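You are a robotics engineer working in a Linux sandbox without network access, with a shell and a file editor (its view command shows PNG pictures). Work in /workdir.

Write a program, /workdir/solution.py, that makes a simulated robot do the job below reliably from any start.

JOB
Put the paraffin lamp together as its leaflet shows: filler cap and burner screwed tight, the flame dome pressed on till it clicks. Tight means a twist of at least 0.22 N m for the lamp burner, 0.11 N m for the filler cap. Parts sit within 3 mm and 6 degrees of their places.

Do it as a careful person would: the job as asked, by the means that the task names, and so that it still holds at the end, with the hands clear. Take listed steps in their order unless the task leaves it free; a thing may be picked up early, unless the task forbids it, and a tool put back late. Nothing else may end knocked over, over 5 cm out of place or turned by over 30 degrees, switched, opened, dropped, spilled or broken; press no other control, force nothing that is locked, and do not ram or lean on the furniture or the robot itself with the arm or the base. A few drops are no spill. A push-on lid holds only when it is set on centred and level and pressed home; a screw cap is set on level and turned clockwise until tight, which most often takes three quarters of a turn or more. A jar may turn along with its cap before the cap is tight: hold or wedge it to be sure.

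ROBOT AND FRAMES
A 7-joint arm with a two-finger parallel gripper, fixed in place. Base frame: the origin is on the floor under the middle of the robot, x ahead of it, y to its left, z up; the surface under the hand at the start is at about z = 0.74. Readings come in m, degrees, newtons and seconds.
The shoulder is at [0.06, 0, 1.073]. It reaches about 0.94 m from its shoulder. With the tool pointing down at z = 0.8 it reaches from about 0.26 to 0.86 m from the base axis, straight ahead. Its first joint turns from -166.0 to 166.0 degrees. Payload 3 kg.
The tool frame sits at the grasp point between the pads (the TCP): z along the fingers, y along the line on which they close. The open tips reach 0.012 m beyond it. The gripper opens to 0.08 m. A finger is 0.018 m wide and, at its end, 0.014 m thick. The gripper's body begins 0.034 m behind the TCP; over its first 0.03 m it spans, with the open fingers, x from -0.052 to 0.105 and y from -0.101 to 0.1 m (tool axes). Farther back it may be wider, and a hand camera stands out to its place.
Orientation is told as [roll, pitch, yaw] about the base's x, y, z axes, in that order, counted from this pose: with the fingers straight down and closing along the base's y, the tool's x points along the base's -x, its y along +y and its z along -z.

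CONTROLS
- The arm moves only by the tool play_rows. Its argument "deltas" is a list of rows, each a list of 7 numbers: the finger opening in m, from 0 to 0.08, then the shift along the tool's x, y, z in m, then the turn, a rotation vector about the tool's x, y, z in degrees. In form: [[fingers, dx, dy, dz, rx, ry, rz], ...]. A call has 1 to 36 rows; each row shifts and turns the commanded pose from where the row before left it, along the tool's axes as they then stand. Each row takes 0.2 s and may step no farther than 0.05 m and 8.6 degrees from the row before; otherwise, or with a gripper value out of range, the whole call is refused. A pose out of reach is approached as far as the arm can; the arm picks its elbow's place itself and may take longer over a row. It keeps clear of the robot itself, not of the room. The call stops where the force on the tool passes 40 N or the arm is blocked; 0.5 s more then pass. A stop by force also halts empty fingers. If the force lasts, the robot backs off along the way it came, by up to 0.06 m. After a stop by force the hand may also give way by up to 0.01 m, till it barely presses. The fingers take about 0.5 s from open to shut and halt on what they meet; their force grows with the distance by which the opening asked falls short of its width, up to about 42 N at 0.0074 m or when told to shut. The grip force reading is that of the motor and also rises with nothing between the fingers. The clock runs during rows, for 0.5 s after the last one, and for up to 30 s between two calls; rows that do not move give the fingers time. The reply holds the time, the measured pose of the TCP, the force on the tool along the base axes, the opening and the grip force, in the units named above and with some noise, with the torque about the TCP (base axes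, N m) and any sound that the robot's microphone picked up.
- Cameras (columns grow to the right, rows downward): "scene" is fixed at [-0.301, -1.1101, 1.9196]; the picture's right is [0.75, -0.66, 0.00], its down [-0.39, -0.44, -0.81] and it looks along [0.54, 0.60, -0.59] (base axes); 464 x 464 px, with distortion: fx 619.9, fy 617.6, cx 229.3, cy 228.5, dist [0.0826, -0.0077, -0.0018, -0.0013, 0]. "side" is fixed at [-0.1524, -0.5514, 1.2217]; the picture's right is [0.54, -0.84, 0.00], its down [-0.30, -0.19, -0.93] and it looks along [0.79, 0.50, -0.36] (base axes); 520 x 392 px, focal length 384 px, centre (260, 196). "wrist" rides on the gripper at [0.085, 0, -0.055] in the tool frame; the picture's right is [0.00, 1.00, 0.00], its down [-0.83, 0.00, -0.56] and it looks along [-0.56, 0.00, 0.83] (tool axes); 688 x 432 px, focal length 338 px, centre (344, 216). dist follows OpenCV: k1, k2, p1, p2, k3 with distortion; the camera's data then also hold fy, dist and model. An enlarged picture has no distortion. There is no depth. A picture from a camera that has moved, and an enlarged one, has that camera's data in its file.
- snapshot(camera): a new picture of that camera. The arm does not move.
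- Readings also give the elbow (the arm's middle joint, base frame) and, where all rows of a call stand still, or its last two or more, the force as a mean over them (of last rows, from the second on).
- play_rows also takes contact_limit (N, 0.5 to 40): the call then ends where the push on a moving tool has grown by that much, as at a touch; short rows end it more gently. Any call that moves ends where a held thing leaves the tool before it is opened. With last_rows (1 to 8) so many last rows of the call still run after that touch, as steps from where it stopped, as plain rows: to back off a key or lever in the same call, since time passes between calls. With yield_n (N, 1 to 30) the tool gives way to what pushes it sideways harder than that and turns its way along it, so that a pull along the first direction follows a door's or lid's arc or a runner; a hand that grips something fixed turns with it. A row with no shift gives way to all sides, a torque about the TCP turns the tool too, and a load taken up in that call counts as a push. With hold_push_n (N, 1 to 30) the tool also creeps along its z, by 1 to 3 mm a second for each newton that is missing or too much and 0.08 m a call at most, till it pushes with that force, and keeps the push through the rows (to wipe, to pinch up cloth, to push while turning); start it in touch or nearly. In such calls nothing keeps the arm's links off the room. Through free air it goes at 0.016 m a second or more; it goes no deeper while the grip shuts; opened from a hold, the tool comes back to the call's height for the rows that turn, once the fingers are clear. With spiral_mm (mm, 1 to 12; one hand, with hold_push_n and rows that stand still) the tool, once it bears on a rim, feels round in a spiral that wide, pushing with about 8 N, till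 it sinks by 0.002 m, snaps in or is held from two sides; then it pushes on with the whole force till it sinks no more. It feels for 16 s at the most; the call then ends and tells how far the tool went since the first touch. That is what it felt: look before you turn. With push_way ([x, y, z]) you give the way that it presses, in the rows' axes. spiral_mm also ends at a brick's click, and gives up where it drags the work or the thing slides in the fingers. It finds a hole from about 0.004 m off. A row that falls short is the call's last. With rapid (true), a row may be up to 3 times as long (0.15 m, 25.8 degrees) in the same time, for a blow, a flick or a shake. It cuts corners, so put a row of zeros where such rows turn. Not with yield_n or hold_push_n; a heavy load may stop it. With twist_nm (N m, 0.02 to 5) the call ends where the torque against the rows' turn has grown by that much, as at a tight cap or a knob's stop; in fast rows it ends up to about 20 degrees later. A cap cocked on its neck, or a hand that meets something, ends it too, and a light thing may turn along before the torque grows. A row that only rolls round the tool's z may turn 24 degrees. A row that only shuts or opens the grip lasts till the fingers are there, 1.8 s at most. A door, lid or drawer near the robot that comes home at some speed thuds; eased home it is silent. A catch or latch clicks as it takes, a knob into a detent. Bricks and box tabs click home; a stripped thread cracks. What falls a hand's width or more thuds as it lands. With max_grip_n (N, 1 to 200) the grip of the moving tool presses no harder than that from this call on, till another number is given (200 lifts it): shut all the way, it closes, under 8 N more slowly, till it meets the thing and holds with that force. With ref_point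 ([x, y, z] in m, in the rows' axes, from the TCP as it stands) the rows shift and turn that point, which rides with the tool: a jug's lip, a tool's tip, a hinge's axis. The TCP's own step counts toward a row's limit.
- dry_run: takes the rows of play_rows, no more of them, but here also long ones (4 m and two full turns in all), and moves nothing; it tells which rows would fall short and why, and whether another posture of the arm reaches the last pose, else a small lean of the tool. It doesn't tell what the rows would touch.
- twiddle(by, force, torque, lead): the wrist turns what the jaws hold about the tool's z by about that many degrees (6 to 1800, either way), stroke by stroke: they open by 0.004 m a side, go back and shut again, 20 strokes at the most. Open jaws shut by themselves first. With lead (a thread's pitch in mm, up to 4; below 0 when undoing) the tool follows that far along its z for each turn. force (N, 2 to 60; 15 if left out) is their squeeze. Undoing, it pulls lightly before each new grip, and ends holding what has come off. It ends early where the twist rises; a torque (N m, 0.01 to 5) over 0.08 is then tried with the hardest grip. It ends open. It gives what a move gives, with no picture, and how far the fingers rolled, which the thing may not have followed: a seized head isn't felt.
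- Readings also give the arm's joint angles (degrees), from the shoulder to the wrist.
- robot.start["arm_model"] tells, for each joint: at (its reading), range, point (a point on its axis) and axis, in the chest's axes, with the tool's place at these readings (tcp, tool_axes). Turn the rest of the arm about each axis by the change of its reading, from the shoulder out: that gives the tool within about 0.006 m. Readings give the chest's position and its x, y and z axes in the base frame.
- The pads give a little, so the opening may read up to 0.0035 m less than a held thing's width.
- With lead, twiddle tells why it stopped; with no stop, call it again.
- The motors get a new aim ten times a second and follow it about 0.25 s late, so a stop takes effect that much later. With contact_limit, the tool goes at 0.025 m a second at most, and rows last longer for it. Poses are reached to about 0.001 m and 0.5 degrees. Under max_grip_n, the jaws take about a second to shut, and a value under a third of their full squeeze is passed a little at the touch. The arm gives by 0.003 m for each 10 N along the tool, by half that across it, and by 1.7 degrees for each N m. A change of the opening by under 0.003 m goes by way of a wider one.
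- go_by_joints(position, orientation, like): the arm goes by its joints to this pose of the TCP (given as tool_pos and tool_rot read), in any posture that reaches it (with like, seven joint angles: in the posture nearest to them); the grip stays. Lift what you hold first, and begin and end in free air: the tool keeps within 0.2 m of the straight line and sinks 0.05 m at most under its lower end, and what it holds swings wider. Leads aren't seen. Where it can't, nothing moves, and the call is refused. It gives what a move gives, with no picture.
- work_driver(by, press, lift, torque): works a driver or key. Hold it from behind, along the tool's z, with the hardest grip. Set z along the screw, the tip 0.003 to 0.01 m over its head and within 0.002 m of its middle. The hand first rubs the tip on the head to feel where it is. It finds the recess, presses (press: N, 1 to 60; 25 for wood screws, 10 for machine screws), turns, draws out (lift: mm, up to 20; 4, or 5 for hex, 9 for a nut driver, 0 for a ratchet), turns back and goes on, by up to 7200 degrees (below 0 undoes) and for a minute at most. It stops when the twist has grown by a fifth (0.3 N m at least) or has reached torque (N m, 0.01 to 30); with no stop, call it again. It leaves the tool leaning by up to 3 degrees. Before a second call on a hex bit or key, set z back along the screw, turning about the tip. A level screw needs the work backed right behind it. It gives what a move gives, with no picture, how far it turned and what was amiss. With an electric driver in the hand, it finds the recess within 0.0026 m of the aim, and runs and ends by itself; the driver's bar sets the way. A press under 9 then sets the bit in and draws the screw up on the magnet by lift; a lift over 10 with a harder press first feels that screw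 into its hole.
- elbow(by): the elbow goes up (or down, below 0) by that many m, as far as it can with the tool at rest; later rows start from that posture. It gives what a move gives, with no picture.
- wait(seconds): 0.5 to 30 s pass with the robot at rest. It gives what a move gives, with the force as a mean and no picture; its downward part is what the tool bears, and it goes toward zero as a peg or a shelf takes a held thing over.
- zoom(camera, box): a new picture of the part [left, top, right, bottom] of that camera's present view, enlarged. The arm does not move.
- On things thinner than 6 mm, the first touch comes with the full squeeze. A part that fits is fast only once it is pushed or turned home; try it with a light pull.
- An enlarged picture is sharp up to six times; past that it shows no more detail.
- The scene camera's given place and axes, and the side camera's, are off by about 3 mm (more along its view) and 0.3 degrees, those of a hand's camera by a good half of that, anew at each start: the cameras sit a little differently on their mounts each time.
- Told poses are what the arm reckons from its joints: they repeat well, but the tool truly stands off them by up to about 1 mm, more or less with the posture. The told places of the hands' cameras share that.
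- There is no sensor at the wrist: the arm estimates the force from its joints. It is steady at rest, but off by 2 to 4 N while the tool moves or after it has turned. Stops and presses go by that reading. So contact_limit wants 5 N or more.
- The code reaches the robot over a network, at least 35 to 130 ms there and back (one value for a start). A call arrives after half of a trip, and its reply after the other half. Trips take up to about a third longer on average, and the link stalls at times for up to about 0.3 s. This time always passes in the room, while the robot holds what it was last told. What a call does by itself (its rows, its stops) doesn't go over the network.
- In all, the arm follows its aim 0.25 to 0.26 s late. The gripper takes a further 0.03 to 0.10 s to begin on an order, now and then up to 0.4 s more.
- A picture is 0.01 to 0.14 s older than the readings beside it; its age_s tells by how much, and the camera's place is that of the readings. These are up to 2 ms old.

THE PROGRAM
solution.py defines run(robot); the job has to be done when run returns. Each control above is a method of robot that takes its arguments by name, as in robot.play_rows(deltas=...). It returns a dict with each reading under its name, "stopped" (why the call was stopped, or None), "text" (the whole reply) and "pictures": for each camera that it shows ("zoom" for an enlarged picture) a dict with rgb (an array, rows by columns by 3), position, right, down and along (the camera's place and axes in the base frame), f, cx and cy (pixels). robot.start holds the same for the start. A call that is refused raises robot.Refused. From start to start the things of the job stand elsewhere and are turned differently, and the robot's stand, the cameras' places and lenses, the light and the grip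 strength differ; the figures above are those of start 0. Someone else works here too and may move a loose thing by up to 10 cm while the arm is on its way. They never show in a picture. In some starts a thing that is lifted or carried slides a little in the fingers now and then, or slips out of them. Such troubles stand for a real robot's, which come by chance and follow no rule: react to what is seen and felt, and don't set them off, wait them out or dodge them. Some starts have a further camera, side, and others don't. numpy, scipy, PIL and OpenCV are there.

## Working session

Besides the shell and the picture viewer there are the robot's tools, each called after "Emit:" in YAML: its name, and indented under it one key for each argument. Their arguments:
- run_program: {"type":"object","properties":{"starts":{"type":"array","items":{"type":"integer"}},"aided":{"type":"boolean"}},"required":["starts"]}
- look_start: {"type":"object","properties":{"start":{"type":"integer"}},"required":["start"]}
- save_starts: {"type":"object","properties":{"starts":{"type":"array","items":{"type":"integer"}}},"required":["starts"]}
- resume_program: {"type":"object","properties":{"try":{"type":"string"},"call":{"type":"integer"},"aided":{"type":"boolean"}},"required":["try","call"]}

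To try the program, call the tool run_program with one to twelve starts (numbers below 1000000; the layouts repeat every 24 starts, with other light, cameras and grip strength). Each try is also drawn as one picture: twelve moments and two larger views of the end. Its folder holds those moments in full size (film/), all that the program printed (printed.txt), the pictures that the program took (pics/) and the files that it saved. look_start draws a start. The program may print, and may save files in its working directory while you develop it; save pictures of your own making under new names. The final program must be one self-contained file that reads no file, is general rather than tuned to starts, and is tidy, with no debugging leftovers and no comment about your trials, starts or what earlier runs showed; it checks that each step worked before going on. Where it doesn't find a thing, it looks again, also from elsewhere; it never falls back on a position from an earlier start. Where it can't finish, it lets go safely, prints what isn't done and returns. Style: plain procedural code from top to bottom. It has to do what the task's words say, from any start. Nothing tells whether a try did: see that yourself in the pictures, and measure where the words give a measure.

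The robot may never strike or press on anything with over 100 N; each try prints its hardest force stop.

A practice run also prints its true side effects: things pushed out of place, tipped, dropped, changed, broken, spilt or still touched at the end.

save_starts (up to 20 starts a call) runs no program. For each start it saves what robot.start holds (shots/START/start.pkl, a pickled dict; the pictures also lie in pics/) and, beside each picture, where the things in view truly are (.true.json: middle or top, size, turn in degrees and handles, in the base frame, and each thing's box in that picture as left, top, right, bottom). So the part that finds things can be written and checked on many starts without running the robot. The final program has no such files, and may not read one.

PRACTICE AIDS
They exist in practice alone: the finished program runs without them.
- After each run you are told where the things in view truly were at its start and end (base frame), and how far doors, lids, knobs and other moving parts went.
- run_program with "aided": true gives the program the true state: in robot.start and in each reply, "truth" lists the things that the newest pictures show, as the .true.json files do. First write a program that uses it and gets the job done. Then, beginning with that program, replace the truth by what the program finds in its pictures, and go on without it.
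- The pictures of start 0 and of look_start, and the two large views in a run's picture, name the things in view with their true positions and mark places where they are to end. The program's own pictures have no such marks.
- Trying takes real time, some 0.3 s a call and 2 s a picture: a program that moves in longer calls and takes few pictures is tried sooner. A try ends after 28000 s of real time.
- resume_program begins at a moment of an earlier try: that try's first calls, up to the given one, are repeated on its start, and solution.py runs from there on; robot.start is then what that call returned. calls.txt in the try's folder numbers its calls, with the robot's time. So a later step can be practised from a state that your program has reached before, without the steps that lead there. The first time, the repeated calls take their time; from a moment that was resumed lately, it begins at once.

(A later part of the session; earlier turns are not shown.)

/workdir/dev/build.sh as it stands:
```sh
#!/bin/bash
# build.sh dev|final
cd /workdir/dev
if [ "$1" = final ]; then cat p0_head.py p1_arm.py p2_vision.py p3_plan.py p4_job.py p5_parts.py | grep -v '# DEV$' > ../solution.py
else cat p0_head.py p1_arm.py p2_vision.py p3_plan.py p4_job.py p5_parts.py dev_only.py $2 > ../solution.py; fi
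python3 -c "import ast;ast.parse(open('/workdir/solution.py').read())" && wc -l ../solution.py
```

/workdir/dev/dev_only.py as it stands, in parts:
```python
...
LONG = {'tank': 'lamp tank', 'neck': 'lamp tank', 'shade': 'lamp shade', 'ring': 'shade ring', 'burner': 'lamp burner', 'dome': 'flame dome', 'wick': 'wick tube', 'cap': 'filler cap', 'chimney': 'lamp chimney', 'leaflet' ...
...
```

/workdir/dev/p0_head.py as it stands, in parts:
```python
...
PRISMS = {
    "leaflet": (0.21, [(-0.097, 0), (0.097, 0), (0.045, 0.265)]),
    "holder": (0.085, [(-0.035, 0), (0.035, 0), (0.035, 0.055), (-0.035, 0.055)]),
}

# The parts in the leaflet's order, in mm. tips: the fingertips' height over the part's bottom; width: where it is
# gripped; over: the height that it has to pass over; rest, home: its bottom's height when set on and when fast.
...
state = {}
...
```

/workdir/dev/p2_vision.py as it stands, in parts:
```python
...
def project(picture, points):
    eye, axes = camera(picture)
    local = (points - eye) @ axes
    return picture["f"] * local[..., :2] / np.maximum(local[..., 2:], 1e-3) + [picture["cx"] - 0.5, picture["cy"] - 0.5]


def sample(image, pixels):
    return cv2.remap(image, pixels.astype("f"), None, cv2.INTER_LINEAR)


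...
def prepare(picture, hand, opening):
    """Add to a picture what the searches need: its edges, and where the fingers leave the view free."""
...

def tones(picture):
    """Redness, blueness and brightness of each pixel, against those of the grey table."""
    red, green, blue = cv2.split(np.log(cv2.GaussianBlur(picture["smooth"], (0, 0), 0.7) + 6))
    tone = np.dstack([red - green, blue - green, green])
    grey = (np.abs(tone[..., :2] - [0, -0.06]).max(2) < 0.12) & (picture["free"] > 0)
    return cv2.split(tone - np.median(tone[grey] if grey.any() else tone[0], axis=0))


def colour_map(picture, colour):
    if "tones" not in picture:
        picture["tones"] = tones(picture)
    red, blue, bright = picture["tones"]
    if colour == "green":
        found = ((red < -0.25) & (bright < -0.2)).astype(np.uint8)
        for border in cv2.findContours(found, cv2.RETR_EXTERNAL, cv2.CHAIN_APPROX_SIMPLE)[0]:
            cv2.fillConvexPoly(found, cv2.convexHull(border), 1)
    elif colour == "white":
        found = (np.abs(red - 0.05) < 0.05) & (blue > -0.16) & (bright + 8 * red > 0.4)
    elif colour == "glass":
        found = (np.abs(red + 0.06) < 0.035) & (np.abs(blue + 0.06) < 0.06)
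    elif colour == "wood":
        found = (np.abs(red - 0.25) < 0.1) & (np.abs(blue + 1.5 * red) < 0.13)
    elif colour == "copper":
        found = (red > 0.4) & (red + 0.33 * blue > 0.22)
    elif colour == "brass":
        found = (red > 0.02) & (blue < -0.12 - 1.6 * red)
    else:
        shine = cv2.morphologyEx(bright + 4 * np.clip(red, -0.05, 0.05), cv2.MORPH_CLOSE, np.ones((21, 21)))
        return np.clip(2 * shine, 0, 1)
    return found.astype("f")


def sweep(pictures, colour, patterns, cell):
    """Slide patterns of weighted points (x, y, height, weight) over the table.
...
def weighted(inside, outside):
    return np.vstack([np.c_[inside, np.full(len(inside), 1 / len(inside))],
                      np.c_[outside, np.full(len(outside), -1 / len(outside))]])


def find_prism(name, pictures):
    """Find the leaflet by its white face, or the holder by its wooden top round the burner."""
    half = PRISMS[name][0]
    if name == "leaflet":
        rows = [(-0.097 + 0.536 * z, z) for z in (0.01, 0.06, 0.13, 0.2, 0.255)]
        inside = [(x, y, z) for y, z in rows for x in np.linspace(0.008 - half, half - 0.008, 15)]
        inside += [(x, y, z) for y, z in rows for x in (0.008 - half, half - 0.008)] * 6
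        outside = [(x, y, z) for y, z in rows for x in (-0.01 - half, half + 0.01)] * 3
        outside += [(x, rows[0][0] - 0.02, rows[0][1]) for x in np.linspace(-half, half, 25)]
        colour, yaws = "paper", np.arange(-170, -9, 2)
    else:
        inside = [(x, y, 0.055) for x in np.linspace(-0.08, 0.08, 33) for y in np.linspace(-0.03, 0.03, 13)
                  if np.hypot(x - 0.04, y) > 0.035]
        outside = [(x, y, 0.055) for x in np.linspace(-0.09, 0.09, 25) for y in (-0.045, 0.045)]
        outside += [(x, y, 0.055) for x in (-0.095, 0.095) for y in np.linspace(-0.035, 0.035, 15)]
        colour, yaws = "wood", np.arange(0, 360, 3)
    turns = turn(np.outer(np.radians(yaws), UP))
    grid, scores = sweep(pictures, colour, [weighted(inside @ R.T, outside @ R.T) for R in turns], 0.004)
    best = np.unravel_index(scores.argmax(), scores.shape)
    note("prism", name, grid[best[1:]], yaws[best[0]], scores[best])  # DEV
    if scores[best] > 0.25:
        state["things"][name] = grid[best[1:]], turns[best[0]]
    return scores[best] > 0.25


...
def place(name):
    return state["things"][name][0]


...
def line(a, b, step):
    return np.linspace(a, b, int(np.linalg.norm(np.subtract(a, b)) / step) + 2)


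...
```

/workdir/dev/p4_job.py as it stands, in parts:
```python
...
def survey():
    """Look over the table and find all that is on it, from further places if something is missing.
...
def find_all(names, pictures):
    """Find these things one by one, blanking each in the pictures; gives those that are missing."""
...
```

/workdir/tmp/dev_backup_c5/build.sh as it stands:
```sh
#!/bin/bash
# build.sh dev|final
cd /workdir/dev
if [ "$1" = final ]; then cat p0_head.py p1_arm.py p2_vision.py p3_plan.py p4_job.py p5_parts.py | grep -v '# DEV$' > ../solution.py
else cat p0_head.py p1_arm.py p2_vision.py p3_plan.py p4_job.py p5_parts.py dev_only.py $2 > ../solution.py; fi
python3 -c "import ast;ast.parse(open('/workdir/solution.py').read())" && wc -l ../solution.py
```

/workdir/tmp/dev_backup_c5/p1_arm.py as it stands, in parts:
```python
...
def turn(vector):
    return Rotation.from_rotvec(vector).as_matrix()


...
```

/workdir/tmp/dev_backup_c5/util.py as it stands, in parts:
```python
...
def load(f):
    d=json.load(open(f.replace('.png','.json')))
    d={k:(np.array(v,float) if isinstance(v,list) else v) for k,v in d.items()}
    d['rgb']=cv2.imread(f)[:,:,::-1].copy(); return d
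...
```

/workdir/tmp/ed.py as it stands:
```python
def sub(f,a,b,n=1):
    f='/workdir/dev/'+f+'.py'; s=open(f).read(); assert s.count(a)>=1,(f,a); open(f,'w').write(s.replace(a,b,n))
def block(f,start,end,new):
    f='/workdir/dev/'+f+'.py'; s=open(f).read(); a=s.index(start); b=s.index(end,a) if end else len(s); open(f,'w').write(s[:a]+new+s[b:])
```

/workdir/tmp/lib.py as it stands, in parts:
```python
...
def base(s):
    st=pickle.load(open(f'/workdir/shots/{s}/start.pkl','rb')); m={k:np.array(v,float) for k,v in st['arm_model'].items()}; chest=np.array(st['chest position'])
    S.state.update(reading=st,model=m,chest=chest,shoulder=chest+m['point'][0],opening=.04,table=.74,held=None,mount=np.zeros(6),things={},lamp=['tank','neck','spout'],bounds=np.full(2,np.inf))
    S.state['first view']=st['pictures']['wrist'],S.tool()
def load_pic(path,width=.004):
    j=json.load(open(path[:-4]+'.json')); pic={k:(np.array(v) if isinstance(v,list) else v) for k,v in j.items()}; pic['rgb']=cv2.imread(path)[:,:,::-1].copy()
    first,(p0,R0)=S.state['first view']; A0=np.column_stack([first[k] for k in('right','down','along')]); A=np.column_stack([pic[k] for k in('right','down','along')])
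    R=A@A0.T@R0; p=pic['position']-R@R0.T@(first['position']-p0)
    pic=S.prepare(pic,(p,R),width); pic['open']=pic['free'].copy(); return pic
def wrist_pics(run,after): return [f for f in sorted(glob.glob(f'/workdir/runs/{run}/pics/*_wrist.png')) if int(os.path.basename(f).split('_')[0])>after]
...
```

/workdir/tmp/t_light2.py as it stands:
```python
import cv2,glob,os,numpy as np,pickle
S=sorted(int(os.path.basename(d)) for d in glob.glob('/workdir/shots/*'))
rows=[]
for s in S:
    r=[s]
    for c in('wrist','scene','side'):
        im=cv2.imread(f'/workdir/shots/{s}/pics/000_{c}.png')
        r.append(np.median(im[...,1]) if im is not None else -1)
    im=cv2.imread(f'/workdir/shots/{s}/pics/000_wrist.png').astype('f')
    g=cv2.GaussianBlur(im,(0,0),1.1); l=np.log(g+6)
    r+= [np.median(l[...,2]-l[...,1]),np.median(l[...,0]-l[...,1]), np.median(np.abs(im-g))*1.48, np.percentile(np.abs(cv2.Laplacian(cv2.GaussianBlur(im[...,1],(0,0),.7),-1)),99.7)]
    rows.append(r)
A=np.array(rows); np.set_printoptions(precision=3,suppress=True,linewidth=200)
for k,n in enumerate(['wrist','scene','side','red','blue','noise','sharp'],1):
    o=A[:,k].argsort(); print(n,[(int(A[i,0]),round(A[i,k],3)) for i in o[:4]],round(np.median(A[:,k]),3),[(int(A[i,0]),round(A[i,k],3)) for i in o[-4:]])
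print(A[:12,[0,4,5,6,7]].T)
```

View /workdir/tmp/o.png

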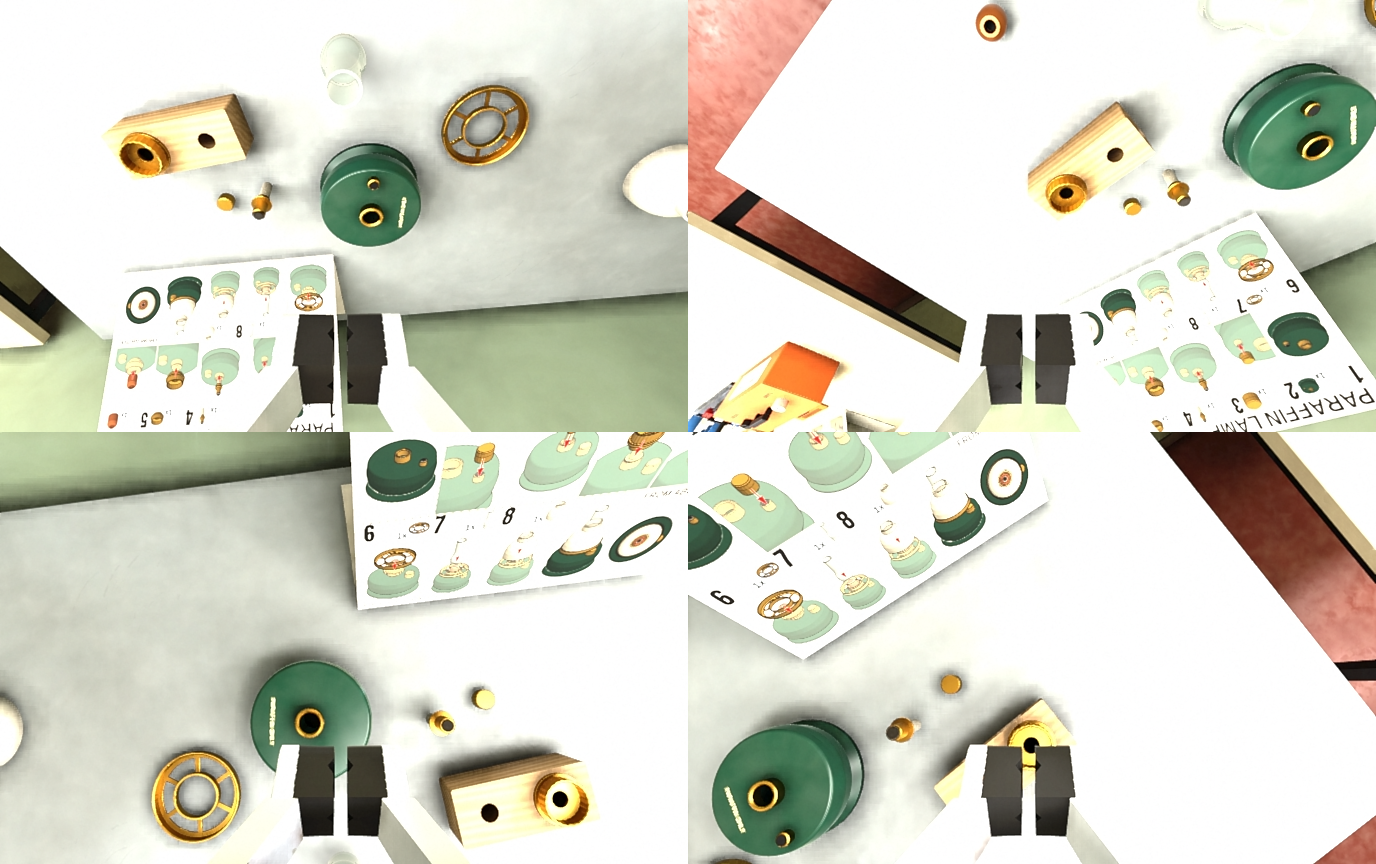

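Emit:
save_starts:
  starts: [144,145,146,147,148,149,150,151,152,153,154,155,168,169,170,171,172,173,174,175]

```text
shots/144: start.pkl, pics/000_scene.true.json, pics/000_wrist.true.json, pics/000_side.true.json
shots/145: start.pkl, pics/000_scene.true.json, pics/000_wrist.true.json, pics/000_side.true.json
shots/146: start.pkl, pics/000_scene.true.json, pics/000_wrist.true.json, pics/000_side.true.json
shots/147: start.pkl, pics/000_scene.true.json, pics/000_wrist.true.json, pics/000_side.true.json
shots/148: start.pkl, pics/000_scene.true.json, pics/000_wrist.true.json, pics/000_side.true.json
shots/149: start.pkl, pics/000_scene.true.json, pics/000_wrist.true.json, pics/000_side.true.json
shots/150: start.pkl, pics/000_scene.true.json, pics/000_wrist.true.json, pics/000_side.true.json
shots/151: start.pkl, pics/000_scene.true.json, pics/000_wrist.true.json, pics/000_side.true.json
shots/152: start.pkl, pics/000_scene.true.json, pics/000_wrist.true.json, pics/000_side.true.json
shots/153: start.pkl, pics/000_scene.true.json, pics/000_wrist.true.json, pics/000_side.true.json
shots/154: start.pkl, pics/000_scene.true.json, pics/000_wrist.true.json, pics/000_side.true.json
shots/155: start.pkl, pics/000_scene.true.json, pics/000_wrist.true.json, pics/000_side.true.json
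shots/168: start.pkl, pics/000_scene.true.json, pics/000_wrist.true.json, pics/000_side.true.json
shots/169: start.pkl, pics/000_scene.true.json, pics/000_wrist.true.json, pics/000_side.true.json
shots/170: start.pkl, pics/000_scene.true.json, pics/000_wrist.true.json, pics/000_side.true.json
shots/171: start.pkl, pics/000_scene.true.json, pics/000_wrist.true.json, pics/000_side.true.json
shots/172: start.pkl, pics/000_scene.true.json, pics/000_wrist.true.json, pics/000_side.true.json
shots/173: start.pkl, pics/000_scene.true.json, pics/000_wrist.true.json, pics/000_side.true.json
shots/174: start.pkl, pics/000_scene.true.json, pics/000_wrist.true.json, pics/000_side.true.json
shots/175: start.pkl, pics/000_scene.true.json, pics/000_wrist.true.json, pics/000_side.true.json
```

Emit:
save_starts:
  starts: [176,177,178,179,192,193,194,195,196,197,198,199,200,201,202,203,216,217,218,219]

```text
shots/176: start.pkl, pics/000_scene.true.json, pics/000_wrist.true.json, pics/000_side.true.json
shots/177: start.pkl, pics/000_scene.true.json, pics/000_wrist.true.json, pics/000_side.true.json
shots/178: start.pkl, pics/000_scene.true.json, pics/000_wrist.true.json, pics/000_side.true.json
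shots/179: start.pkl, pics/000_scene.true.json, pics/000_wrist.true.json, pics/000_side.true.json
shots/192: start.pkl, pics/000_scene.true.json, pics/000_wrist.true.json, pics/000_side.true.json
shots/193: start.pkl, pics/000_scene.true.json, pics/000_wrist.true.json, pics/000_side.true.json
shots/194: start.pkl, pics/000_scene.true.json, pics/000_wrist.true.json, pics/000_side.true.json
shots/195: start.pkl, pics/000_scene.true.json, pics/000_wrist.true.json, pics/000_side.true.json
shots/196: start.pkl, pics/000_scene.true.json, pics/000_wrist.true.json, pics/000_side.true.json
shots/197: start.pkl, pics/000_scene.true.json, pics/000_wrist.true.json, pics/000_side.true.json
shots/198: start.pkl, pics/000_scene.true.json, pics/000_wrist.true.json, pics/000_side.true.json
shots/199: start.pkl, pics/000_scene.true.json, pics/000_wrist.true.json, pics/000_side.true.json
shots/200: start.pkl, pics/000_scene.true.json, pics/000_wrist.true.json, pics/000_side.true.json
shots/201: start.pkl, pics/000_scene.true.json, pics/000_wrist.true.json, pics/000_side.true.json
shots/202: start.pkl, pics/000_scene.true.json, pics/000_wrist.true.json, pics/000_side.true.json
shots/203: start.pkl, pics/000_scene.true.json, pics/000_wrist.true.json, pics/000_side.true.json
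shots/216: start.pkl, pics/000_scene.true.json, pics/000_wrist.true.json, pics/000_side.true.json
shots/217: start.pkl, pics/000_scene.true.json, pics/000_wrist.true.json, pics/000_side.true.json
shots/218: start.pkl, pics/000_scene.true.json, pics/000_wrist.true.json, pics/000_side.true.json
shots/219: start.pkl, pics/000_scene.true.json, pics/000_wrist.true.json, pics/000_side.true.json
```

Emit:
save_starts:
  starts: [220,221,222,223,224,225,226,227,240,241,242,243,244,245,246,247,248,249,250,251]

```text
shots/220: start.pkl, pics/000_scene.true.json, pics/000_wrist.true.json, pics/000_side.true.json
shots/221: start.pkl, pics/000_scene.true.json, pics/000_wrist.true.json, pics/000_side.true.json
shots/222: start.pkl, pics/000_scene.true.json, pics/000_wrist.true.json, pics/000_side.true.json
shots/223: start.pkl, pics/000_scene.true.json, pics/000_wrist.true.json, pics/000_side.true.json
shots/224: start.pkl, pics/000_scene.true.json, pics/000_wrist.true.json, pics/000_side.true.json
shots/225: start.pkl, pics/000_scene.true.json, pics/000_wrist.true.json, pics/000_side.true.json
shots/226: start.pkl, pics/000_scene.true.json, pics/000_wrist.true.json, pics/000_side.true.json
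shots/227: start.pkl, pics/000_scene.true.json, pics/000_wrist.true.json, pics/000_side.true.json
shots/240: start.pkl, pics/000_scene.true.json, pics/000_wrist.true.json, pics/000_side.true.json
shots/241: start.pkl, pics/000_scene.true.json, pics/000_wrist.true.json, pics/000_side.true.json
shots/242: start.pkl, pics/000_scene.true.json, pics/000_wrist.true.json, pics/000_side.true.json
shots/243: start.pkl, pics/000_scene.true.json, pics/000_wrist.true.json, pics/000_side.true.json
shots/244: start.pkl, pics/000_scene.true.json, pics/000_wrist.true.json, pics/000_side.true.json
shots/245: start.pkl, pics/000_scene.true.json, pics/000_wrist.true.json, pics/000_side.true.json
shots/246: start.pkl, pics/000_scene.true.json, pics/000_wrist.true.json, pics/000_side.true.json
shots/247: start.pkl, pics/000_scene.true.json, pics/000_wrist.true.json, pics/000_side.true.json
shots/248: start.pkl, pics/000_scene.true.json, pics/000_wrist.true.json, pics/000_side.true.json
shots/249: start.pkl, pics/000_scene.true.json, pics/000_wrist.true.json, pics/000_side.true.json
shots/250: start.pkl, pics/000_scene.true.json, pics/000_wrist.true.json, pics/000_side.true.json
shots/251: start.pkl, pics/000_scene.true.json, pics/000_wrist.true.json, pics/000_side.true.json
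```

Emit:
save_starts:
  starts: [264,265,266,267,268,269,270,271,272,273,274,275,288,289,290,291,292,293,294,295]

```text
shots/264: start.pkl, pics/000_scene.true.json, pics/000_wrist.true.json, pics/000_side.true.json
shots/265: start.pkl, pics/000_scene.true.json, pics/000_wrist.true.json, pics/000_side.true.json
shots/266: start.pkl, pics/000_scene.true.json, pics/000_wrist.true.json, pics/000_side.true.json
shots/267: start.pkl, pics/000_scene.true.json, pics/000_wrist.true.json, pics/000_side.true.json
shots/268: start.pkl, pics/000_scene.true.json, pics/000_wrist.true.json, pics/000_side.true.json
shots/269: start.pkl, pics/000_scene.true.json, pics/000_wrist.true.json, pics/000_side.true.json
shots/270: start.pkl, pics/000_scene.true.json, pics/000_wrist.true.json, pics/000_side.true.json
shots/271: start.pkl, pics/000_scene.true.json, pics/000_wrist.true.json, pics/000_side.true.json
shots/272: start.pkl, pics/000_scene.true.json, pics/000_wrist.true.json, pics/000_side.true.json
shots/273: start.pkl, pics/000_scene.true.json, pics/000_wrist.true.json, pics/000_side.true.json
shots/274: start.pkl, pics/000_scene.true.json, pics/000_wrist.true.json, pics/000_side.true.json
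shots/275: start.pkl, pics/000_scene.true.json, pics/000_wrist.true.json, pics/000_side.true.json
shots/288: start.pkl, pics/000_scene.true.json, pics/000_wrist.true.json, pics/000_side.true.json
shots/289: start.pkl, pics/000_scene.true.json, pics/000_wrist.true.json, pics/000_side.true.json
shots/290: start.pkl, pics/000_scene.true.json, pics/000_wrist.true.json, pics/000_side.true.json
shots/291: start.pkl, pics/000_scene.true.json, pics/000_wrist.true.json, pics/000_side.true.json
shots/292: start.pkl, pics/000_scene.true.json, pics/000_wrist.true.json, pics/000_side.true.json
shots/293: start.pkl, pics/000_scene.true.json, pics/000_wrist.true.json, pics/000_side.true.json
shots/294: start.pkl, pics/000_scene.true.json, pics/000_wrist.true.json, pics/000_side.true.json
shots/295: start.pkl, pics/000_scene.true.json, pics/000_wrist.true.json, pics/000_side.true.json
```

Emit:
save_starts:
  starts: [296,297,298,299,312,313,314,315,316,317,318,319,320,321,322,323,336,337,338,339]

```text
shots/296: start.pkl, pics/000_scene.true.json, pics/000_wrist.true.json, pics/000_side.true.json
shots/297: start.pkl, pics/000_scene.true.json, pics/000_wrist.true.json, pics/000_side.true.json
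shots/298: start.pkl, pics/000_scene.true.json, pics/000_wrist.true.json, pics/000_side.true.json
shots/299: start.pkl, pics/000_scene.true.json, pics/000_wrist.true.json, pics/000_side.true.json
shots/312: start.pkl, pics/000_scene.true.json, pics/000_wrist.true.json, pics/000_side.true.json
shots/313: start.pkl, pics/000_scene.true.json, pics/000_wrist.true.json, pics/000_side.true.json
shots/314: start.pkl, pics/000_scene.true.json, pics/000_wrist.true.json, pics/000_side.true.json
shots/315: start.pkl, pics/000_scene.true.json, pics/000_wrist.true.json, pics/000_side.true.json
shots/316: start.pkl, pics/000_scene.true.json, pics/000_wrist.true.json, pics/000_side.true.json
shots/317: start.pkl, pics/000_scene.true.json, pics/000_wrist.true.json, pics/000_side.true.json
shots/318: start.pkl, pics/000_scene.true.json, pics/000_wrist.true.json, pics/000_side.true.json
shots/319: start.pkl, pics/000_scene.true.json, pics/000_wrist.true.json, pics/000_side.true.json
shots/320: start.pkl, pics/000_scene.true.json, pics/000_wrist.true.json, pics/000_side.true.json
shots/321: start.pkl, pics/000_scene.true.json, pics/000_wrist.true.json, pics/000_side.true.json
shots/322: start.pkl, pics/000_scene.true.json, pics/000_wrist.true.json, pics/000_side.true.json
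shots/323: start.pkl, pics/000_scene.true.json, pics/000_wrist.true.json, pics/000_side.true.json
shots/336: start.pkl, pics/000_scene.true.json, pics/000_wrist.true.json, pics/000_side.true.json
shots/337: start.pkl, pics/000_scene.true.json, pics/000_wrist.true.json, pics/000_side.true.json
shots/338: start.pkl, pics/000_scene.true.json, pics/000_wrist.true.json, pics/000_side.true.json
shots/339: start.pkl, pics/000_scene.true.json, pics/000_wrist.true.json, pics/000_side.true.json
```

Emit:
save_starts:
  starts: [340,341,342,343,344,345,346,347,360,361,362,363,364,365,366,367,368,369,370,371]

```text
shots/340: start.pkl, pics/000_scene.true.json, pics/000_wrist.true.json, pics/000_side.true.json
shots/341: start.pkl, pics/000_scene.true.json, pics/000_wrist.true.json, pics/000_side.true.json
shots/342: start.pkl, pics/000_scene.true.json, pics/000_wrist.true.json, pics/000_side.true.json
shots/343: start.pkl, pics/000_scene.true.json, pics/000_wrist.true.json, pics/000_side.true.json
shots/344: start.pkl, pics/000_scene.true.json, pics/000_wrist.true.json, pics/000_side.true.json
shots/345: start.pkl, pics/000_scene.true.json, pics/000_wrist.true.json, pics/000_side.true.json
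shots/346: start.pkl, pics/000_scene.true.json, pics/000_wrist.true.json, pics/000_side.true.json
shots/347: start.pkl, pics/000_scene.true.json, pics/000_wrist.true.json, pics/000_side.true.json
shots/360: start.pkl, pics/000_scene.true.json, pics/000_wrist.true.json, pics/000_side.true.json
shots/361: start.pkl, pics/000_scene.true.json, pics/000_wrist.true.json, pics/000_side.true.json
shots/362: start.pkl, pics/000_scene.true.json, pics/000_wrist.true.json, pics/000_side.true.json
shots/363: start.pkl, pics/000_scene.true.json, pics/000_wrist.true.json, pics/000_side.true.json
shots/364: start.pkl, pics/000_scene.true.json, pics/000_wrist.true.json, pics/000_side.true.json
shots/365: start.pkl, pics/000_scene.true.json, pics/000_wrist.true.json, pics/000_side.true.json
shots/366: start.pkl, pics/000_scene.true.json, pics/000_wrist.true.json, pics/000_side.true.json
shots/367: start.pkl, pics/000_scene.true.json, pics/000_wrist.true.json, pics/000_side.true.json
shots/368: start.pkl, pics/000_scene.true.json, pics/000_wrist.true.json, pics/000_side.true.json
shots/369: start.pkl, pics/000_scene.true.json, pics/000_wrist.true.json, pics/000_side.true.json
shots/370: start.pkl, pics/000_scene.true.json, pics/000_wrist.true.json, pics/000_side.true.json
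shots/371: start.pkl, pics/000_scene.true.json, pics/000_wrist.true.json, pics/000_side.true.json
```

```bash
cd /workdir; sed -i 's/o\[:4\]/o[:7]/; s/o\[-4:\]/o[-7:]/; $d' tmp/t_light2.py; python3 tmp/t_light2.py | sed 's/np.float64//g; s/[()]//g'
```

```text
wrist [80, 94.0, 362, 100.0, 199, 101.0, 245, 101.0, 203, 103.0, 149, 104.0, 194, 104.0] 122.0 [288, 147.0, 342, 147.0, 154, 149.0, 98, 155.0, 317, 161.0, 368, 172.0, 26, 254.0]
scene [224, 83.0, 58, 94.0, 245, 94.0, 347, 99.0, 340, 100.0, 227, 100.0, 292, 102.0] 119.0 [288, 135.0, 151, 136.0, 247, 138.0, 0, 140.0, 77, 142.0, 291, 156.0, 73, 168.0]
side [313, 97.0, 365, 99.0, 29, 102.0, 100, 103.0, 128, 104.0, 290, 104.0, 344, 105.0] 120.0 [0, 140.0, 144, 142.0, 342, 142.0, 201, 144.0, 82, 144.0, 361, 144.0, 323, 146.0]
red [107, -0.14, 220, -0.087, 366, -0.08, 199, -0.067, 296, -0.063, 365, -0.056, 316, -0.055] -0.008 [194, 0.038, 245, 0.039, 177, 0.046, 193, 0.048, 76, 0.048, 371, 0.063, 34, 0.08]
blue [362, -0.128, 245, -0.111, 96, -0.109, 124, -0.108, 34, -0.107, 27, -0.106, 341, -0.106] -0.066 [342, -0.028, 0, -0.024, 153, -0.023, 100, -0.02, 227, -0.018, 299, -0.012, 107, 0.026]
noise [26, 0.578, 24, 0.607, 264, 0.635, 362, 0.639, 129, 0.642, 126, 0.671, 121, 0.677] 1.171 [246, 2.167, 221, 2.2, 56, 2.216, 291, 2.221, 145, 2.229, 296, 2.23, 223, 2.309]
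sharp [80, 18.293, 172, 23.427, 127, 23.516, 264, 23.613, 242, 24.426, 336, 24.539, 371, 24.717] 43.983 [274, 76.726, 173, 77.457, 101, 78.688, 105, 79.413, 171, 87.559, 344, 94.029, 368, 95.692]
```

```bash
cd /workdir/tmp
cat > t_rect.py <<'E'
from lib import *
S.note=lambda *a,**k: print(*a) if a[0]=='prism' else None
out=[]
def survey_pics(s):
    base(s); T,log=pickle.load(open(f'/workdir/runs/011_start{s}/survey.pkl','rb'))
    pics=[S.prepare(*l) for l in log]
    for p in pics: p['open']=p['free'].copy()
    return T,pics
if __name__=='__main__':
  for s in (2,8,3,10):
    T,pics=survey_pics(s); S.find_prism('leaflet',pics); p,R=S.state['things']['leaflet']
    x,z=np.meshgrid(np.arange(-.24,.24,.001),np.arange(.28,-.02,-.001))
    P=p+np.stack([x,-.097+.536*z,z],-1)@R.T
    tot=0;w=0
    for pic in pics:
        px=S.project(pic,P); m=S.sample(pic['free'],px)[...,None]; tot=tot+S.sample(pic['rgb'].astype('f'),px)*m; w=w+m
    im=(tot/(w+1e-6)).astype(np.uint8)[:,:,::-1].copy()
    for k in range(0,480,40): cv2.line(im,(k,0),(k,8),(0,0,255))
    for k in range(0,300,40): cv2.line(im,(0,k),(8,k),(0,0,255))
    out.append(im)
  cv2.imwrite('o.png',cv2.resize(np.vstack([np.hstack(out[:2]),np.hstack(out[2:])]),None,fx=1.5,fy=1.5))
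E
python3 t_rect.py
```

```text
prism leaflet [ 0.9  -0.33  0.74] -90 0.47917414
prism leaflet [ 0.77 -0.34  0.74] -70 0.49482405
prism leaflet [ 0.9  -0.46  0.74] -80 0.47495586
prism leaflet [ 0.95 -0.37  0.74] -90 0.48696098
```

View /workdir/tmp/o.png

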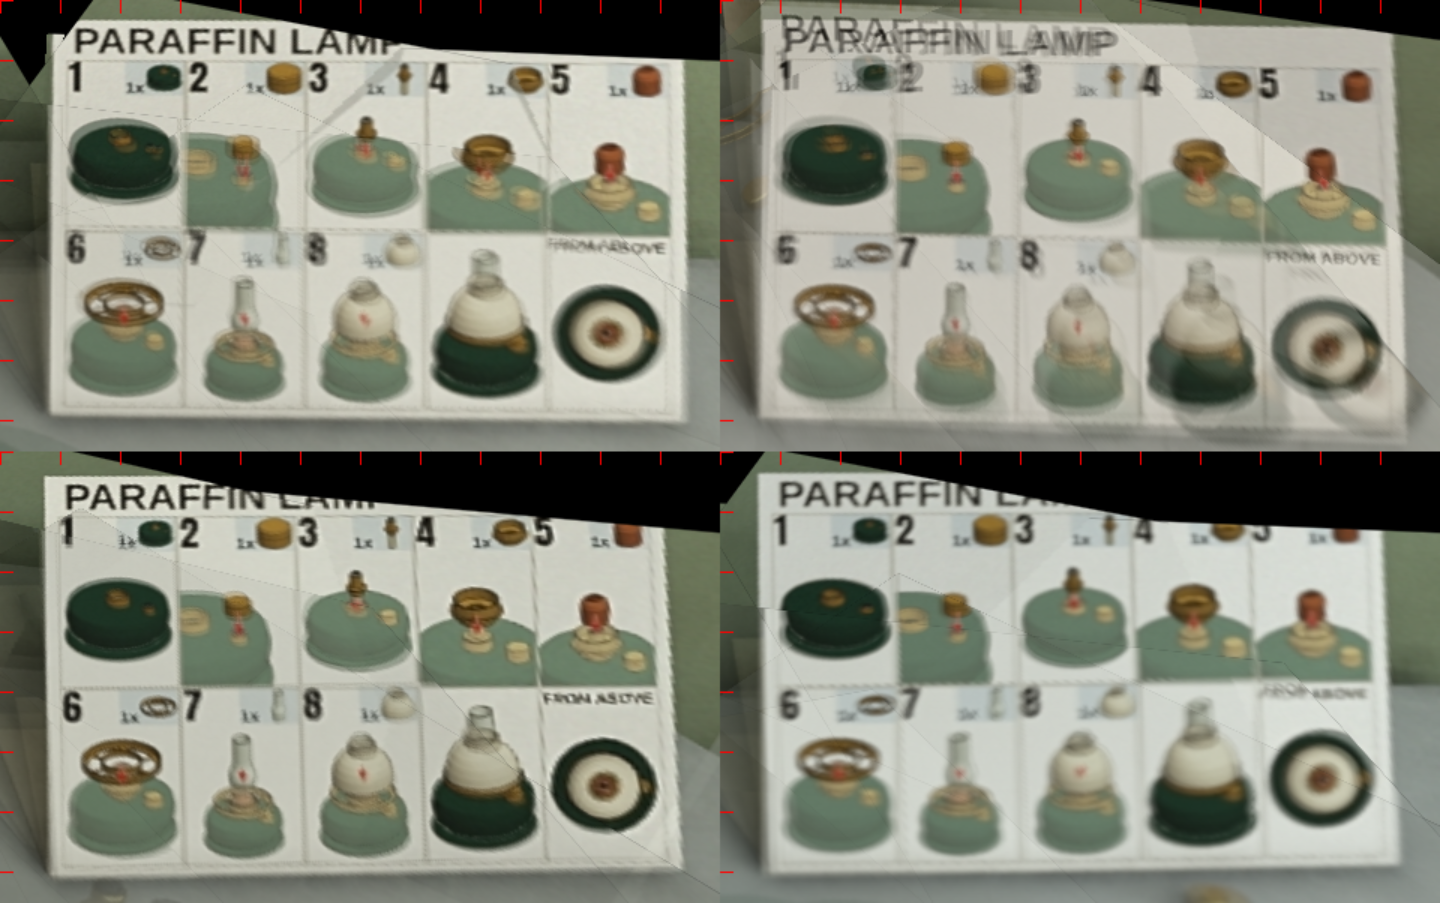

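```bash
cd /workdir/tmp; cp -r ../dev dev_backup_c6; cat > t_print.py <<'E'
from t_rect import *
S.note=lambda *a,**k: None
old=S.colour_map
def cm(p,c):
    if c=='print':
        old(p,'green'); return (p['tones'][0]<-.08).astype('f')
    return old(p,c)
S.colour_map=cm
def find(pictures):
    cols=np.linspace(-.16,.16,5)
    face=lambda xs,zs:[(x,-.097+.536*z,z) for x in xs for z in zs]
    inside=face(np.add.outer(cols[:4],[-.02,0,.02]).ravel(),(.026,.04))+face(np.add.outer(cols,[-.025,0,.015]).ravel(),(.15,))
    outside=face(np.linspace(-.2,.2,11),(.005,.11,.21))+face(cols[:4]+.04,(.026,.026))+face((-.205,.205),(.026,.04,.15,.15))
    yaws=np.arange(-170,-9,2); turns=S.turn(np.outer(np.radians(yaws),S.UP))
    grid,scores=S.sweep(pictures,'print',[S.weighted(inside@R.T,outside@R.T) for R in turns],.004)
    best=np.unravel_index(scores.argmax(),scores.shape); m=scores.max(0); far=np.linalg.norm(grid-grid[best[1:]],axis=2)>.04
    return grid[best[1:]][:2].round(3),yaws[best[0]],round(float(scores[best]),2),round(float(m[far].max()),2)
np.set_printoptions(precision=3)
for s in range(12):
    T,pics=survey_pics(s); S.find_prism('leaflet',pics); p,R=S.state['things']['leaflet']
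    print(s,p[:2],round(np.degrees(np.arctan2(R[1,0],R[0,0]))),find(pics))
base(2); print(26,find([load_pic(f) for f in wrist_pics('041_start26',0)[:8]]))
E
python3 t_print.py | sed 's/np.int64//;s/array//'
```

```text
0 [ 0.934 -0.388] -104 (([ 0.93 , -0.384]), (-104), 0.67, 0.54)
1 [ 0.994 -0.352] -88 (([ 0.986, -0.348]), (-88), 0.65, 0.51)
2 [ 0.902 -0.332] -90 (([ 0.902, -0.336]), (-90), 0.66, 0.53)
3 [ 0.902 -0.456] -80 (([ 0.898, -0.456]), (-80), 0.62, 0.48)
4 [ 0.934 -0.504] -90 (([ 0.93, -0.5 ]), (-90), 0.6, 0.47)
5 [ 0.954 -0.128] -86 (([ 0.95 , -0.128]), (-88), 0.71, 0.57)
6 [ 1.062 -0.18 ] -92 (([ 1.062, -0.18 ]), (-90), 0.63, 0.55)
7 [ 0.994 -0.36 ] -88 (([ 0.994, -0.356]), (-88), 0.63, 0.5)
8 [ 0.77  -0.344] -70 (([ 0.762, -0.344]), (-72), 0.63, 0.48)
9 [ 1.038 -0.364] -82 (([ 1.034, -0.364]), (-82), 0.61, 0.47)
10 [ 0.946 -0.368] -90 (([ 0.946, -0.364]), (-88), 0.65, 0.5)
11 [ 1.046 -0.388] -94 (([ 1.046, -0.384]), (-94), 0.6, 0.48)
26 (([ 0.902, -0.336]), (-90), 0.7, 0.59)
```

```bash
cd /workdir/tmp; cat > t_print2.py <<'E'
exec(open('t_print.py').read().split('np.set_print')[0])
acc=[]
for s in (0,2,3,5,7,10):
    T,pics=survey_pics(s); (px,py),yaw,_,_=find(pics); p=np.array([px,py,.74]); R=S.turn(np.radians(yaw)*S.UP)
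    x,z=np.meshgrid(np.arange(-.2,.201,.02),np.arange(.21,0,-.02))
    P=p+np.stack([x,-.097+.536*z,z],-1)@R.T; tot=0;w=0
    for pic in pics:
        q=S.project(pic,P); m=S.sample(pic['free'],q); tot=tot+S.sample(cm(pic,'print'),q)*m; w=w+m
    acc.append(tot/(w+1e-6))
A=np.mean(acc,0)
for r in A: print(''.join('#' if v>.6 else '.' if v<.25 else ' ' for v in r),'  ',''.join(str(min(9,int(v*10))) for v in r))
E
python3 t_print2.py
```

```text
.....................    000000000000000000000
.#.#.................    091900000000000000000
.###.....# .... .....    099901000950010300000
.###.##..### #.. #...    069729920899291027000
.....   .....###.###.    000005520000067706660
.....................    000000000000000000000
.................. ..    000000000000000000500
.....................    000000000000000001000
.##..........#  . ...    096000000000095202000
.###. ##.###.###.. ..    079904990799099900410
.....................    000000000000000000000
```

```bash
cd /workdir/tmp; python3 - <<'E'
from ed import *
sub('p0_head','''# The parts in the leaflet's order''','''# The leaflet's face in columns of 20 mm, by height in m: green drawings (#) and what is not green (.).
PRINT = {
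    0.21: ".....................",
    0.17: ".###.....# .... .....",
    0.15: ".###.##..### #.. #...",
    0.13: ".....   .....###.###.",
    0.11: ".....................",
    0.03: ".###. ##.###.###.. ..",
    0.01: ".....................",
}

# The parts in the leaflet's order''')
block('p2_vision','''        rows = [(-0.097 + 0.536''','''    else:
        inside = [(x, y, 0.055)''','''        inside, outside = ([(0.02 * k - 0.2, 0.536 * z - 0.097, z) for z, row in PRINT.items() for k, sign in enumerate(row)
                            if sign == wanted] for wanted in "#.")
        colour, yaws = "print", np.arange(-170, -9, 2)
''')
sub('p2_vision','''    """Find the leaflet by its white face, or the holder by its wooden top round the burner."""
    half = PRISMS[name][0]
''','''    """Find the leaflet by its drawings, or the holder by its wooden top round the burner."""
''')
block('p2_vision','''    elif colour == "brass":''','''    return found.astype("f")''','''    elif colour == "brass":
        found = (red > 0.02) & (blue < -0.12 - 1.6 * red)
    else:
        found = red < -0.08
''')
E
cat ed.py; sed -n '/^def colour_map/,/^def sweep/p;/^def find_prism/,/^def dip/p' ../dev/p2_vision.py
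cat > t_col.py <<'E'
from t_rect import *
S.note=lambda *a,**k: None
# colours on the holder's top, brass etc. in start 26 vs 2
base(2); T,_=pickle.load(open('/workdir/runs/011_start2/survey.pkl','rb'))
for tag,pics in (('2',survey_pics(2)[1]),('26',[load_pic(f) for f in wrist_pics('041_start26',0)[:8]])):
    h=T['wooden wick holder']; R=S.turn(np.radians(h['yaw'])*S.UP); P=np.array([*h['centre'][:2],.74])+np.array([(x,y,.055) for x in (-.075,-.06,-.015,0) for y in (-.025,.025)])@R.T
    for k,pic in enumerate(pics):
        q=S.project(pic,P[None]); ok=S.sample(pic['free'],q)[0]>.9
        if ok.sum()<4: continue
        t=np.dstack(S.tones(pic)); print(tag,k,np.median(S.sample(pic['smooth'],q)[0][ok],0).round(),np.median(S.sample(t,q)[0][ok],0))
E
cd ..; dev/build.sh dev; python3 tmp/t_col.py 2>&1 || (cd tmp; python3 t_col.py)
```

```text
def sub(f,a,b,n=1):
    f='/workdir/dev/'+f+'.py'; s=open(f).read(); assert s.count(a)>=1,(f,a); open(f,'w').write(s.replace(a,b,n))
def block(f,start,end,new):
    f='/workdir/dev/'+f+'.py'; s=open(f).read(); a=s.index(start); b=s.index(end,a) if end else len(s); open(f,'w').write(s[:a]+new+s[b:])
def colour_map(picture, colour):
    if "tones" not in picture:
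        picture["tones"] = tones(picture)
    red, blue, bright = picture["tones"]
    if colour == "green":
        found = ((red < -0.25) & (bright < -0.2)).astype(np.uint8)
        for border in cv2.findContours(found, cv2.RETR_EXTERNAL, cv2.CHAIN_APPROX_SIMPLE)[0]:
            cv2.fillConvexPoly(found, cv2.convexHull(border), 1)
    elif colour == "white":
        found = (np.abs(red - 0.05) < 0.05) & (blue > -0.16) & (bright + 8 * red > 0.4)
    elif colour == "glass":
        found = (np.abs(red + 0.06) < 0.035) & (np.abs(blue + 0.06) < 0.06)
    elif colour == "wood":
        found = (np.abs(red - 0.25) < 0.1) & (np.abs(blue + 1.5 * red) < 0.13)
    elif colour == "copper":
        found = (red > 0.4) & (red + 0.33 * blue > 0.22)
    elif colour == "brass":
        found = (red > 0.02) & (blue < -0.12 - 1.6 * red)
    else:
        found = red < -0.08
    return found.astype("f")


def sweep(pictures, colour, patterns, cell):
def find_prism(name, pictures):
    """Find the leaflet by its drawings, or the holder by its wooden top round the burner."""
    if name == "leaflet":
        inside, outside = ([(0.02 * k - 0.2, 0.536 * z - 0.097, z) for z, row in PRINT.items() for k, sign in enumerate(row)
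                            if sign == wanted] for wanted in "#.")
        colour, yaws = "print", np.arange(-170, -9, 2)
    else:
        inside = [(x, y, 0.055) for x in np.linspace(-0.08, 0.08, 33) for y in np.linspace(-0.03, 0.03, 13)
                  if np.hypot(x - 0.04, y) > 0.035]
        outside = [(x, y, 0.055) for x in np.linspace(-0.09, 0.09, 25) for y in (-0.045, 0.045)]
        outside += [(x, y, 0.055) for x in (-0.095, 0.095) for y in np.linspace(-0.035, 0.035, 15)]
        colour, yaws = "wood", np.arange(0, 360, 3)
    turns = turn(np.outer(np.radians(yaws), UP))
    grid, scores = sweep(pictures, colour, [weighted(inside @ R.T, outside @ R.T) for R in turns], 0.004)
    best = np.unravel_index(scores.argmax(), scores.shape)
    note("prism", name, grid[best[1:]], yaws[best[0]], scores[best])  # DEV
    if scores[best] > 0.25:
        state["things"][name] = grid[best[1:]], turns[best[0]]
    return scores[best] > 0.25


def dip(name, upness):
1510 ../solution.py
2 1 [184. 157. 106.] [ 0.18 -0.31  0.13]
2 2 [174. 146.  96.] [ 0.19 -0.34 -0.1 ]
2 3 [165. 140.  94.] [ 0.19 -0.33  0.  ]
2 4 [185. 160. 110.] [ 0.17 -0.29  0.16]
2 6 [192. 166. 116.] [ 0.16 -0.26  0.27]
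26 1 [255. 255. 207.] [ 0.   -0.17  0.01]
26 2 [254. 254. 206.] [ 0.  -0.2 -0. ]
26 3 [255. 255. 205.] [ 0.   -0.21 -0.  ]
26 4 [255. 255. 235.] [ 0.   -0.07  0.  ]
26 6 [255. 255. 217.] [ 0.01 -0.09  0.11]
```

```bash
cd /workdir/tmp; python3 - <<'E'
from ed import *
sub('p2_vision','''        found = (np.abs(red - 0.25) < 0.1) & (np.abs(blue + 1.5 * red) < 0.13)
''','''        found = (np.abs(red - 0.23) < 0.12) & (np.abs(blue + 1.5 * red) < 0.13)
        found |= (picture["smooth"][..., 0] > 250) & (red > -0.03) & (np.abs(blue + 0.2) < 0.15)
''')
block('p2_vision','def tones(','def colour_map','''def log_tones(image):
    red, green, blue = cv2.split(np.log(cv2.GaussianBlur(image.astype("f"), (0, 0), 0.7) + 6))
    return np.dstack([red - green, blue - green, green])


def tones(picture):
    """Redness, blueness and brightness of each pixel, against those of the grey table, which fills the first view."""
    tone, cast = log_tones(picture["smooth"]), np.median(log_tones(state["first view"][0]["rgb"]), axis=(0, 1))
    grey = (np.abs(tone - cast)[..., :2].max(2) < 0.1) & (picture["free"] > 0)
    return cv2.split(tone - (np.median(tone[grey], axis=0) if grey.any() else cast))


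''')
E
cd ..; dev/build.sh dev; cat > tmp/t_find.py <<'E'
from t_rect import *
import multiprocessing as mp
def one(arg):
    out=[]
    def note(*a,**k):
        if a[0]=='prism': out.append('%s %.2f'%(a[1][:4],a[4]))
        if a[0]=='found': out.append('%s %.2f/%.2f:%.0f'%(a[1][:4],a[2],a[3],np.linalg.norm(S.place(a[1])[:2]-T[S.LONG[a[1]]]['centre'][:2])*1000))
    S.note=note
    if arg.isdigit(): T,pics=survey_pics(int(arg))
    else:
        run,_,k=arg.partition(':'); s=int(run.split('start')[1]); base(s); T,_=pickle.load(open(f'/workdir/runs/011_start{s%24}/survey.pkl','rb'))
        k=int(k or 0); pics=[load_pic(f) for f in wrist_pics(run,0)[k:k+8]]
    S.state['dropped']=set(); miss=S.find_all([*S.PRISMS,*S.LOOKS],pics)
    if 'holder' in S.state['things'] and 'wooden wick holder' in T: out.append('h:%.0f'%(np.linalg.norm(S.place('holder')[:2]-T['wooden wick holder']['centre'][:2])*1000))
    return f'{arg[-9:]:>9} '+' '.join(out).replace('0.','.')+(f' MISSING {miss}' if miss else '')
if __name__=='__main__':
    with mp.Pool(4) as p:
        for r in p.imap(one,sys.argv[1:]): print(r)
E
cd tmp; nproc; time python3 t_find.py 0 1 2 3 4 5 6 7 8 9 10 11 041_start25 041_start27 041_start26 041_start26:8 041_start26:16
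```

```text
1515 ../solution.py
2
        0 leaf .72 hold .64 tank .61/.33:3 shad .69/.40:6 ring .74/.56:4 burn .59/.65:3 dome .54/.71:3 wick .38/.59:4 cap .49/.68:0 chim .35/.49:0 h:1
        1 leaf .70 hold .61 tank .73/.38:2 shad .81/.42:3 ring .76/.64:3 burn .65/.62:1 dome .65/.69:2 wick .52/.64:3 cap .65/.77:3 chim .49/.50:3 h:3
        2 leaf .76 hold .61 tank .70/.39:2 shad .75/.39:4 ring .77/.59:1 burn .65/.63:4 dome .68/.30:1 wick .52/.62:2 cap .64/.78:1 chim .57/.47:2 h:3
        3 leaf .72 hold .64 tank .71/.38:0 shad .76/.43:2 ring .76/.58:2 burn .65/.61:1 dome .64/.66:1 wick .53/.65:2 cap .56/.71:0 chim .43/.47:2 h:4
        4 leaf .67 hold .66 tank .72/.41:1 shad .83/.41:1 ring .79/.62:1 burn .74/.60:2 dome .70/.67:2 wick .56/.60:1 cap .62/.72:1 chim .62/.47:2 h:2
        5 leaf .79 hold .66 tank .71/.38:1 shad .78/.40:1 ring .75/.62:4 burn .66/.64:1 dome .68/.75:2 wick .57/.58:1 cap .68/.81:2 chim .50/.37:1 h:4
        6 leaf .68 hold .62 tank .77/.39:2 shad .82/.41:1 ring .77/.64:1 burn .69/.62:1 dome .68/.65:1 wick .57/.60:0 cap .75/.83:1 chim .45/.50:1 h:3
        7 leaf .69 hold .63 tank .72/.41:3 shad .76/.41:2 ring .73/.50:2 burn .61/.58:2 dome .55/.61:3 wick .49/.63:3 cap .66/.67:3 chim .36/.47:2 h:5
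        8 leaf .72 hold .73 tank .72/.37:3 shad .79/.42:1 ring .71/.53:2 burn .65/.70:4 dome .67/.70:2 wick .56/.63:3 cap .63/.78:2 chim .46/.42:2 h:6
        9 leaf .69 hold .66 tank .68/.36:2 shad .66/.38:3 ring .79/.67:1 burn .59/.55:2 dome .61/.68:1 wick .45/.60:4 cap .48/.60:1 chim .38/.44:1 h:2
       10 leaf .74 hold .60 tank .72/.40:0 shad .79/.41:1 ring .77/.52:2 burn .67/.61:1 dome .67/.76:2 wick .49/.61:1 cap .51/.68:1 chim .41/.48:1 h:69
       11 leaf .69 hold .63 tank .63/.36:3 shad .65/.41:5 ring .73/.56:4 burn .56/.52:5 dome .51/.61:5 wick .40/.60:3 cap .49/.72:4 chim .35/.36:5 h:4
1_start25 leaf .65 hold .59 tank .67/.38:2 shad .69/.39:2 ring .73/.52:1 burn .62/.61:1 dome .51/.66:2 wick .39/.61:3 cap .56/.75:3 chim .40/.48:3 h:3
1_start27 leaf .67 hold .65 tank .72/.40:1 shad .77/.41:0 ring .75/.54:1 burn .69/.66:2 dome .61/.67:1 wick .54/.62:1 cap .60/.72:3 chim .41/.45:1 h:4
1_start26 leaf .76 hold .54 tank .71/.36:1 shad .08/.01:860 ring .79/.63:1 burn .72/.44:4 dome .68/.24:4 wick .50/.66:2 cap .65/.66:2 chim .32/.27:3 h:3 MISSING ['shade', 'chimney']
start26:8 leaf .66 hold .46 tank .73/.37:2 shad .65/.02:4 ring .78/.60:1 burn .70/.43:3 dome .59/.37:3 wick .56/.62:2 cap .62/.49:2 chim .41/.26:3 h:3
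tart26:16 leaf .80 hold .48 tank .75/.36:1 shad .66/.01:5 ring .79/.64:2 burn .69/.44:4 dome .67/.37:3 wick .54/.65:2 cap .68/.66:2 chim .33/.18:3 h:6 MISSING ['chimney']
real	1m30.537s
user	2m51.350s
sys	0m1.945s
```

```bash
cd /workdir/tmp; cat > t_h.py <<'E'
from t_rect import *
S.note=lambda *a,**k: None
T,pics=survey_pics(10); S.find_prism('holder',pics); print(S.state['things']['holder'][0],T['wooden wick holder']['centre'],T['lamp burner']['centre'])
for p in pics[1:3]: cv2.imwrite('o.png',np.hstack([p['rgb'][:,:,::-1],cv2.cvtColor((S.colour_map(p,'wood')*255).astype(np.uint8),cv2.COLOR_GRAY2BGR)]))
print([ (t['name'],t['centre']) for t in json.load(open('/workdir/shots/10/pics/000_scene.true.json')) if 'holder' in t['name'] or 'burner' in t['name']])
E
python3 t_h.py; grep -h "prism holder" ../runs/03[79]_start10/log.txt
```

```text
[ 0.53 -0.34  0.74] [0.557, -0.404, 0.768] [0.574, -0.44, 0.799]
20 t26 prism holder [0.53 -0.34 0.74] 108 0.565
20 t25 prism holder [0.53 -0.34 0.74] 108 0.563Traceback (most recent call last):
  File "/workdir/tmp/t_h.py", line 5, in <module>
    print([ (t['name'],t['centre']) for t in json.load(open('/workdir/shots/10/pics/000_scene.true.json')) if 'holder' in t['name'] or 'burner' in t['name']])
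                                                                                                                          ~^^^^^^^^
TypeError: string indices must be integers, not 'str'
```

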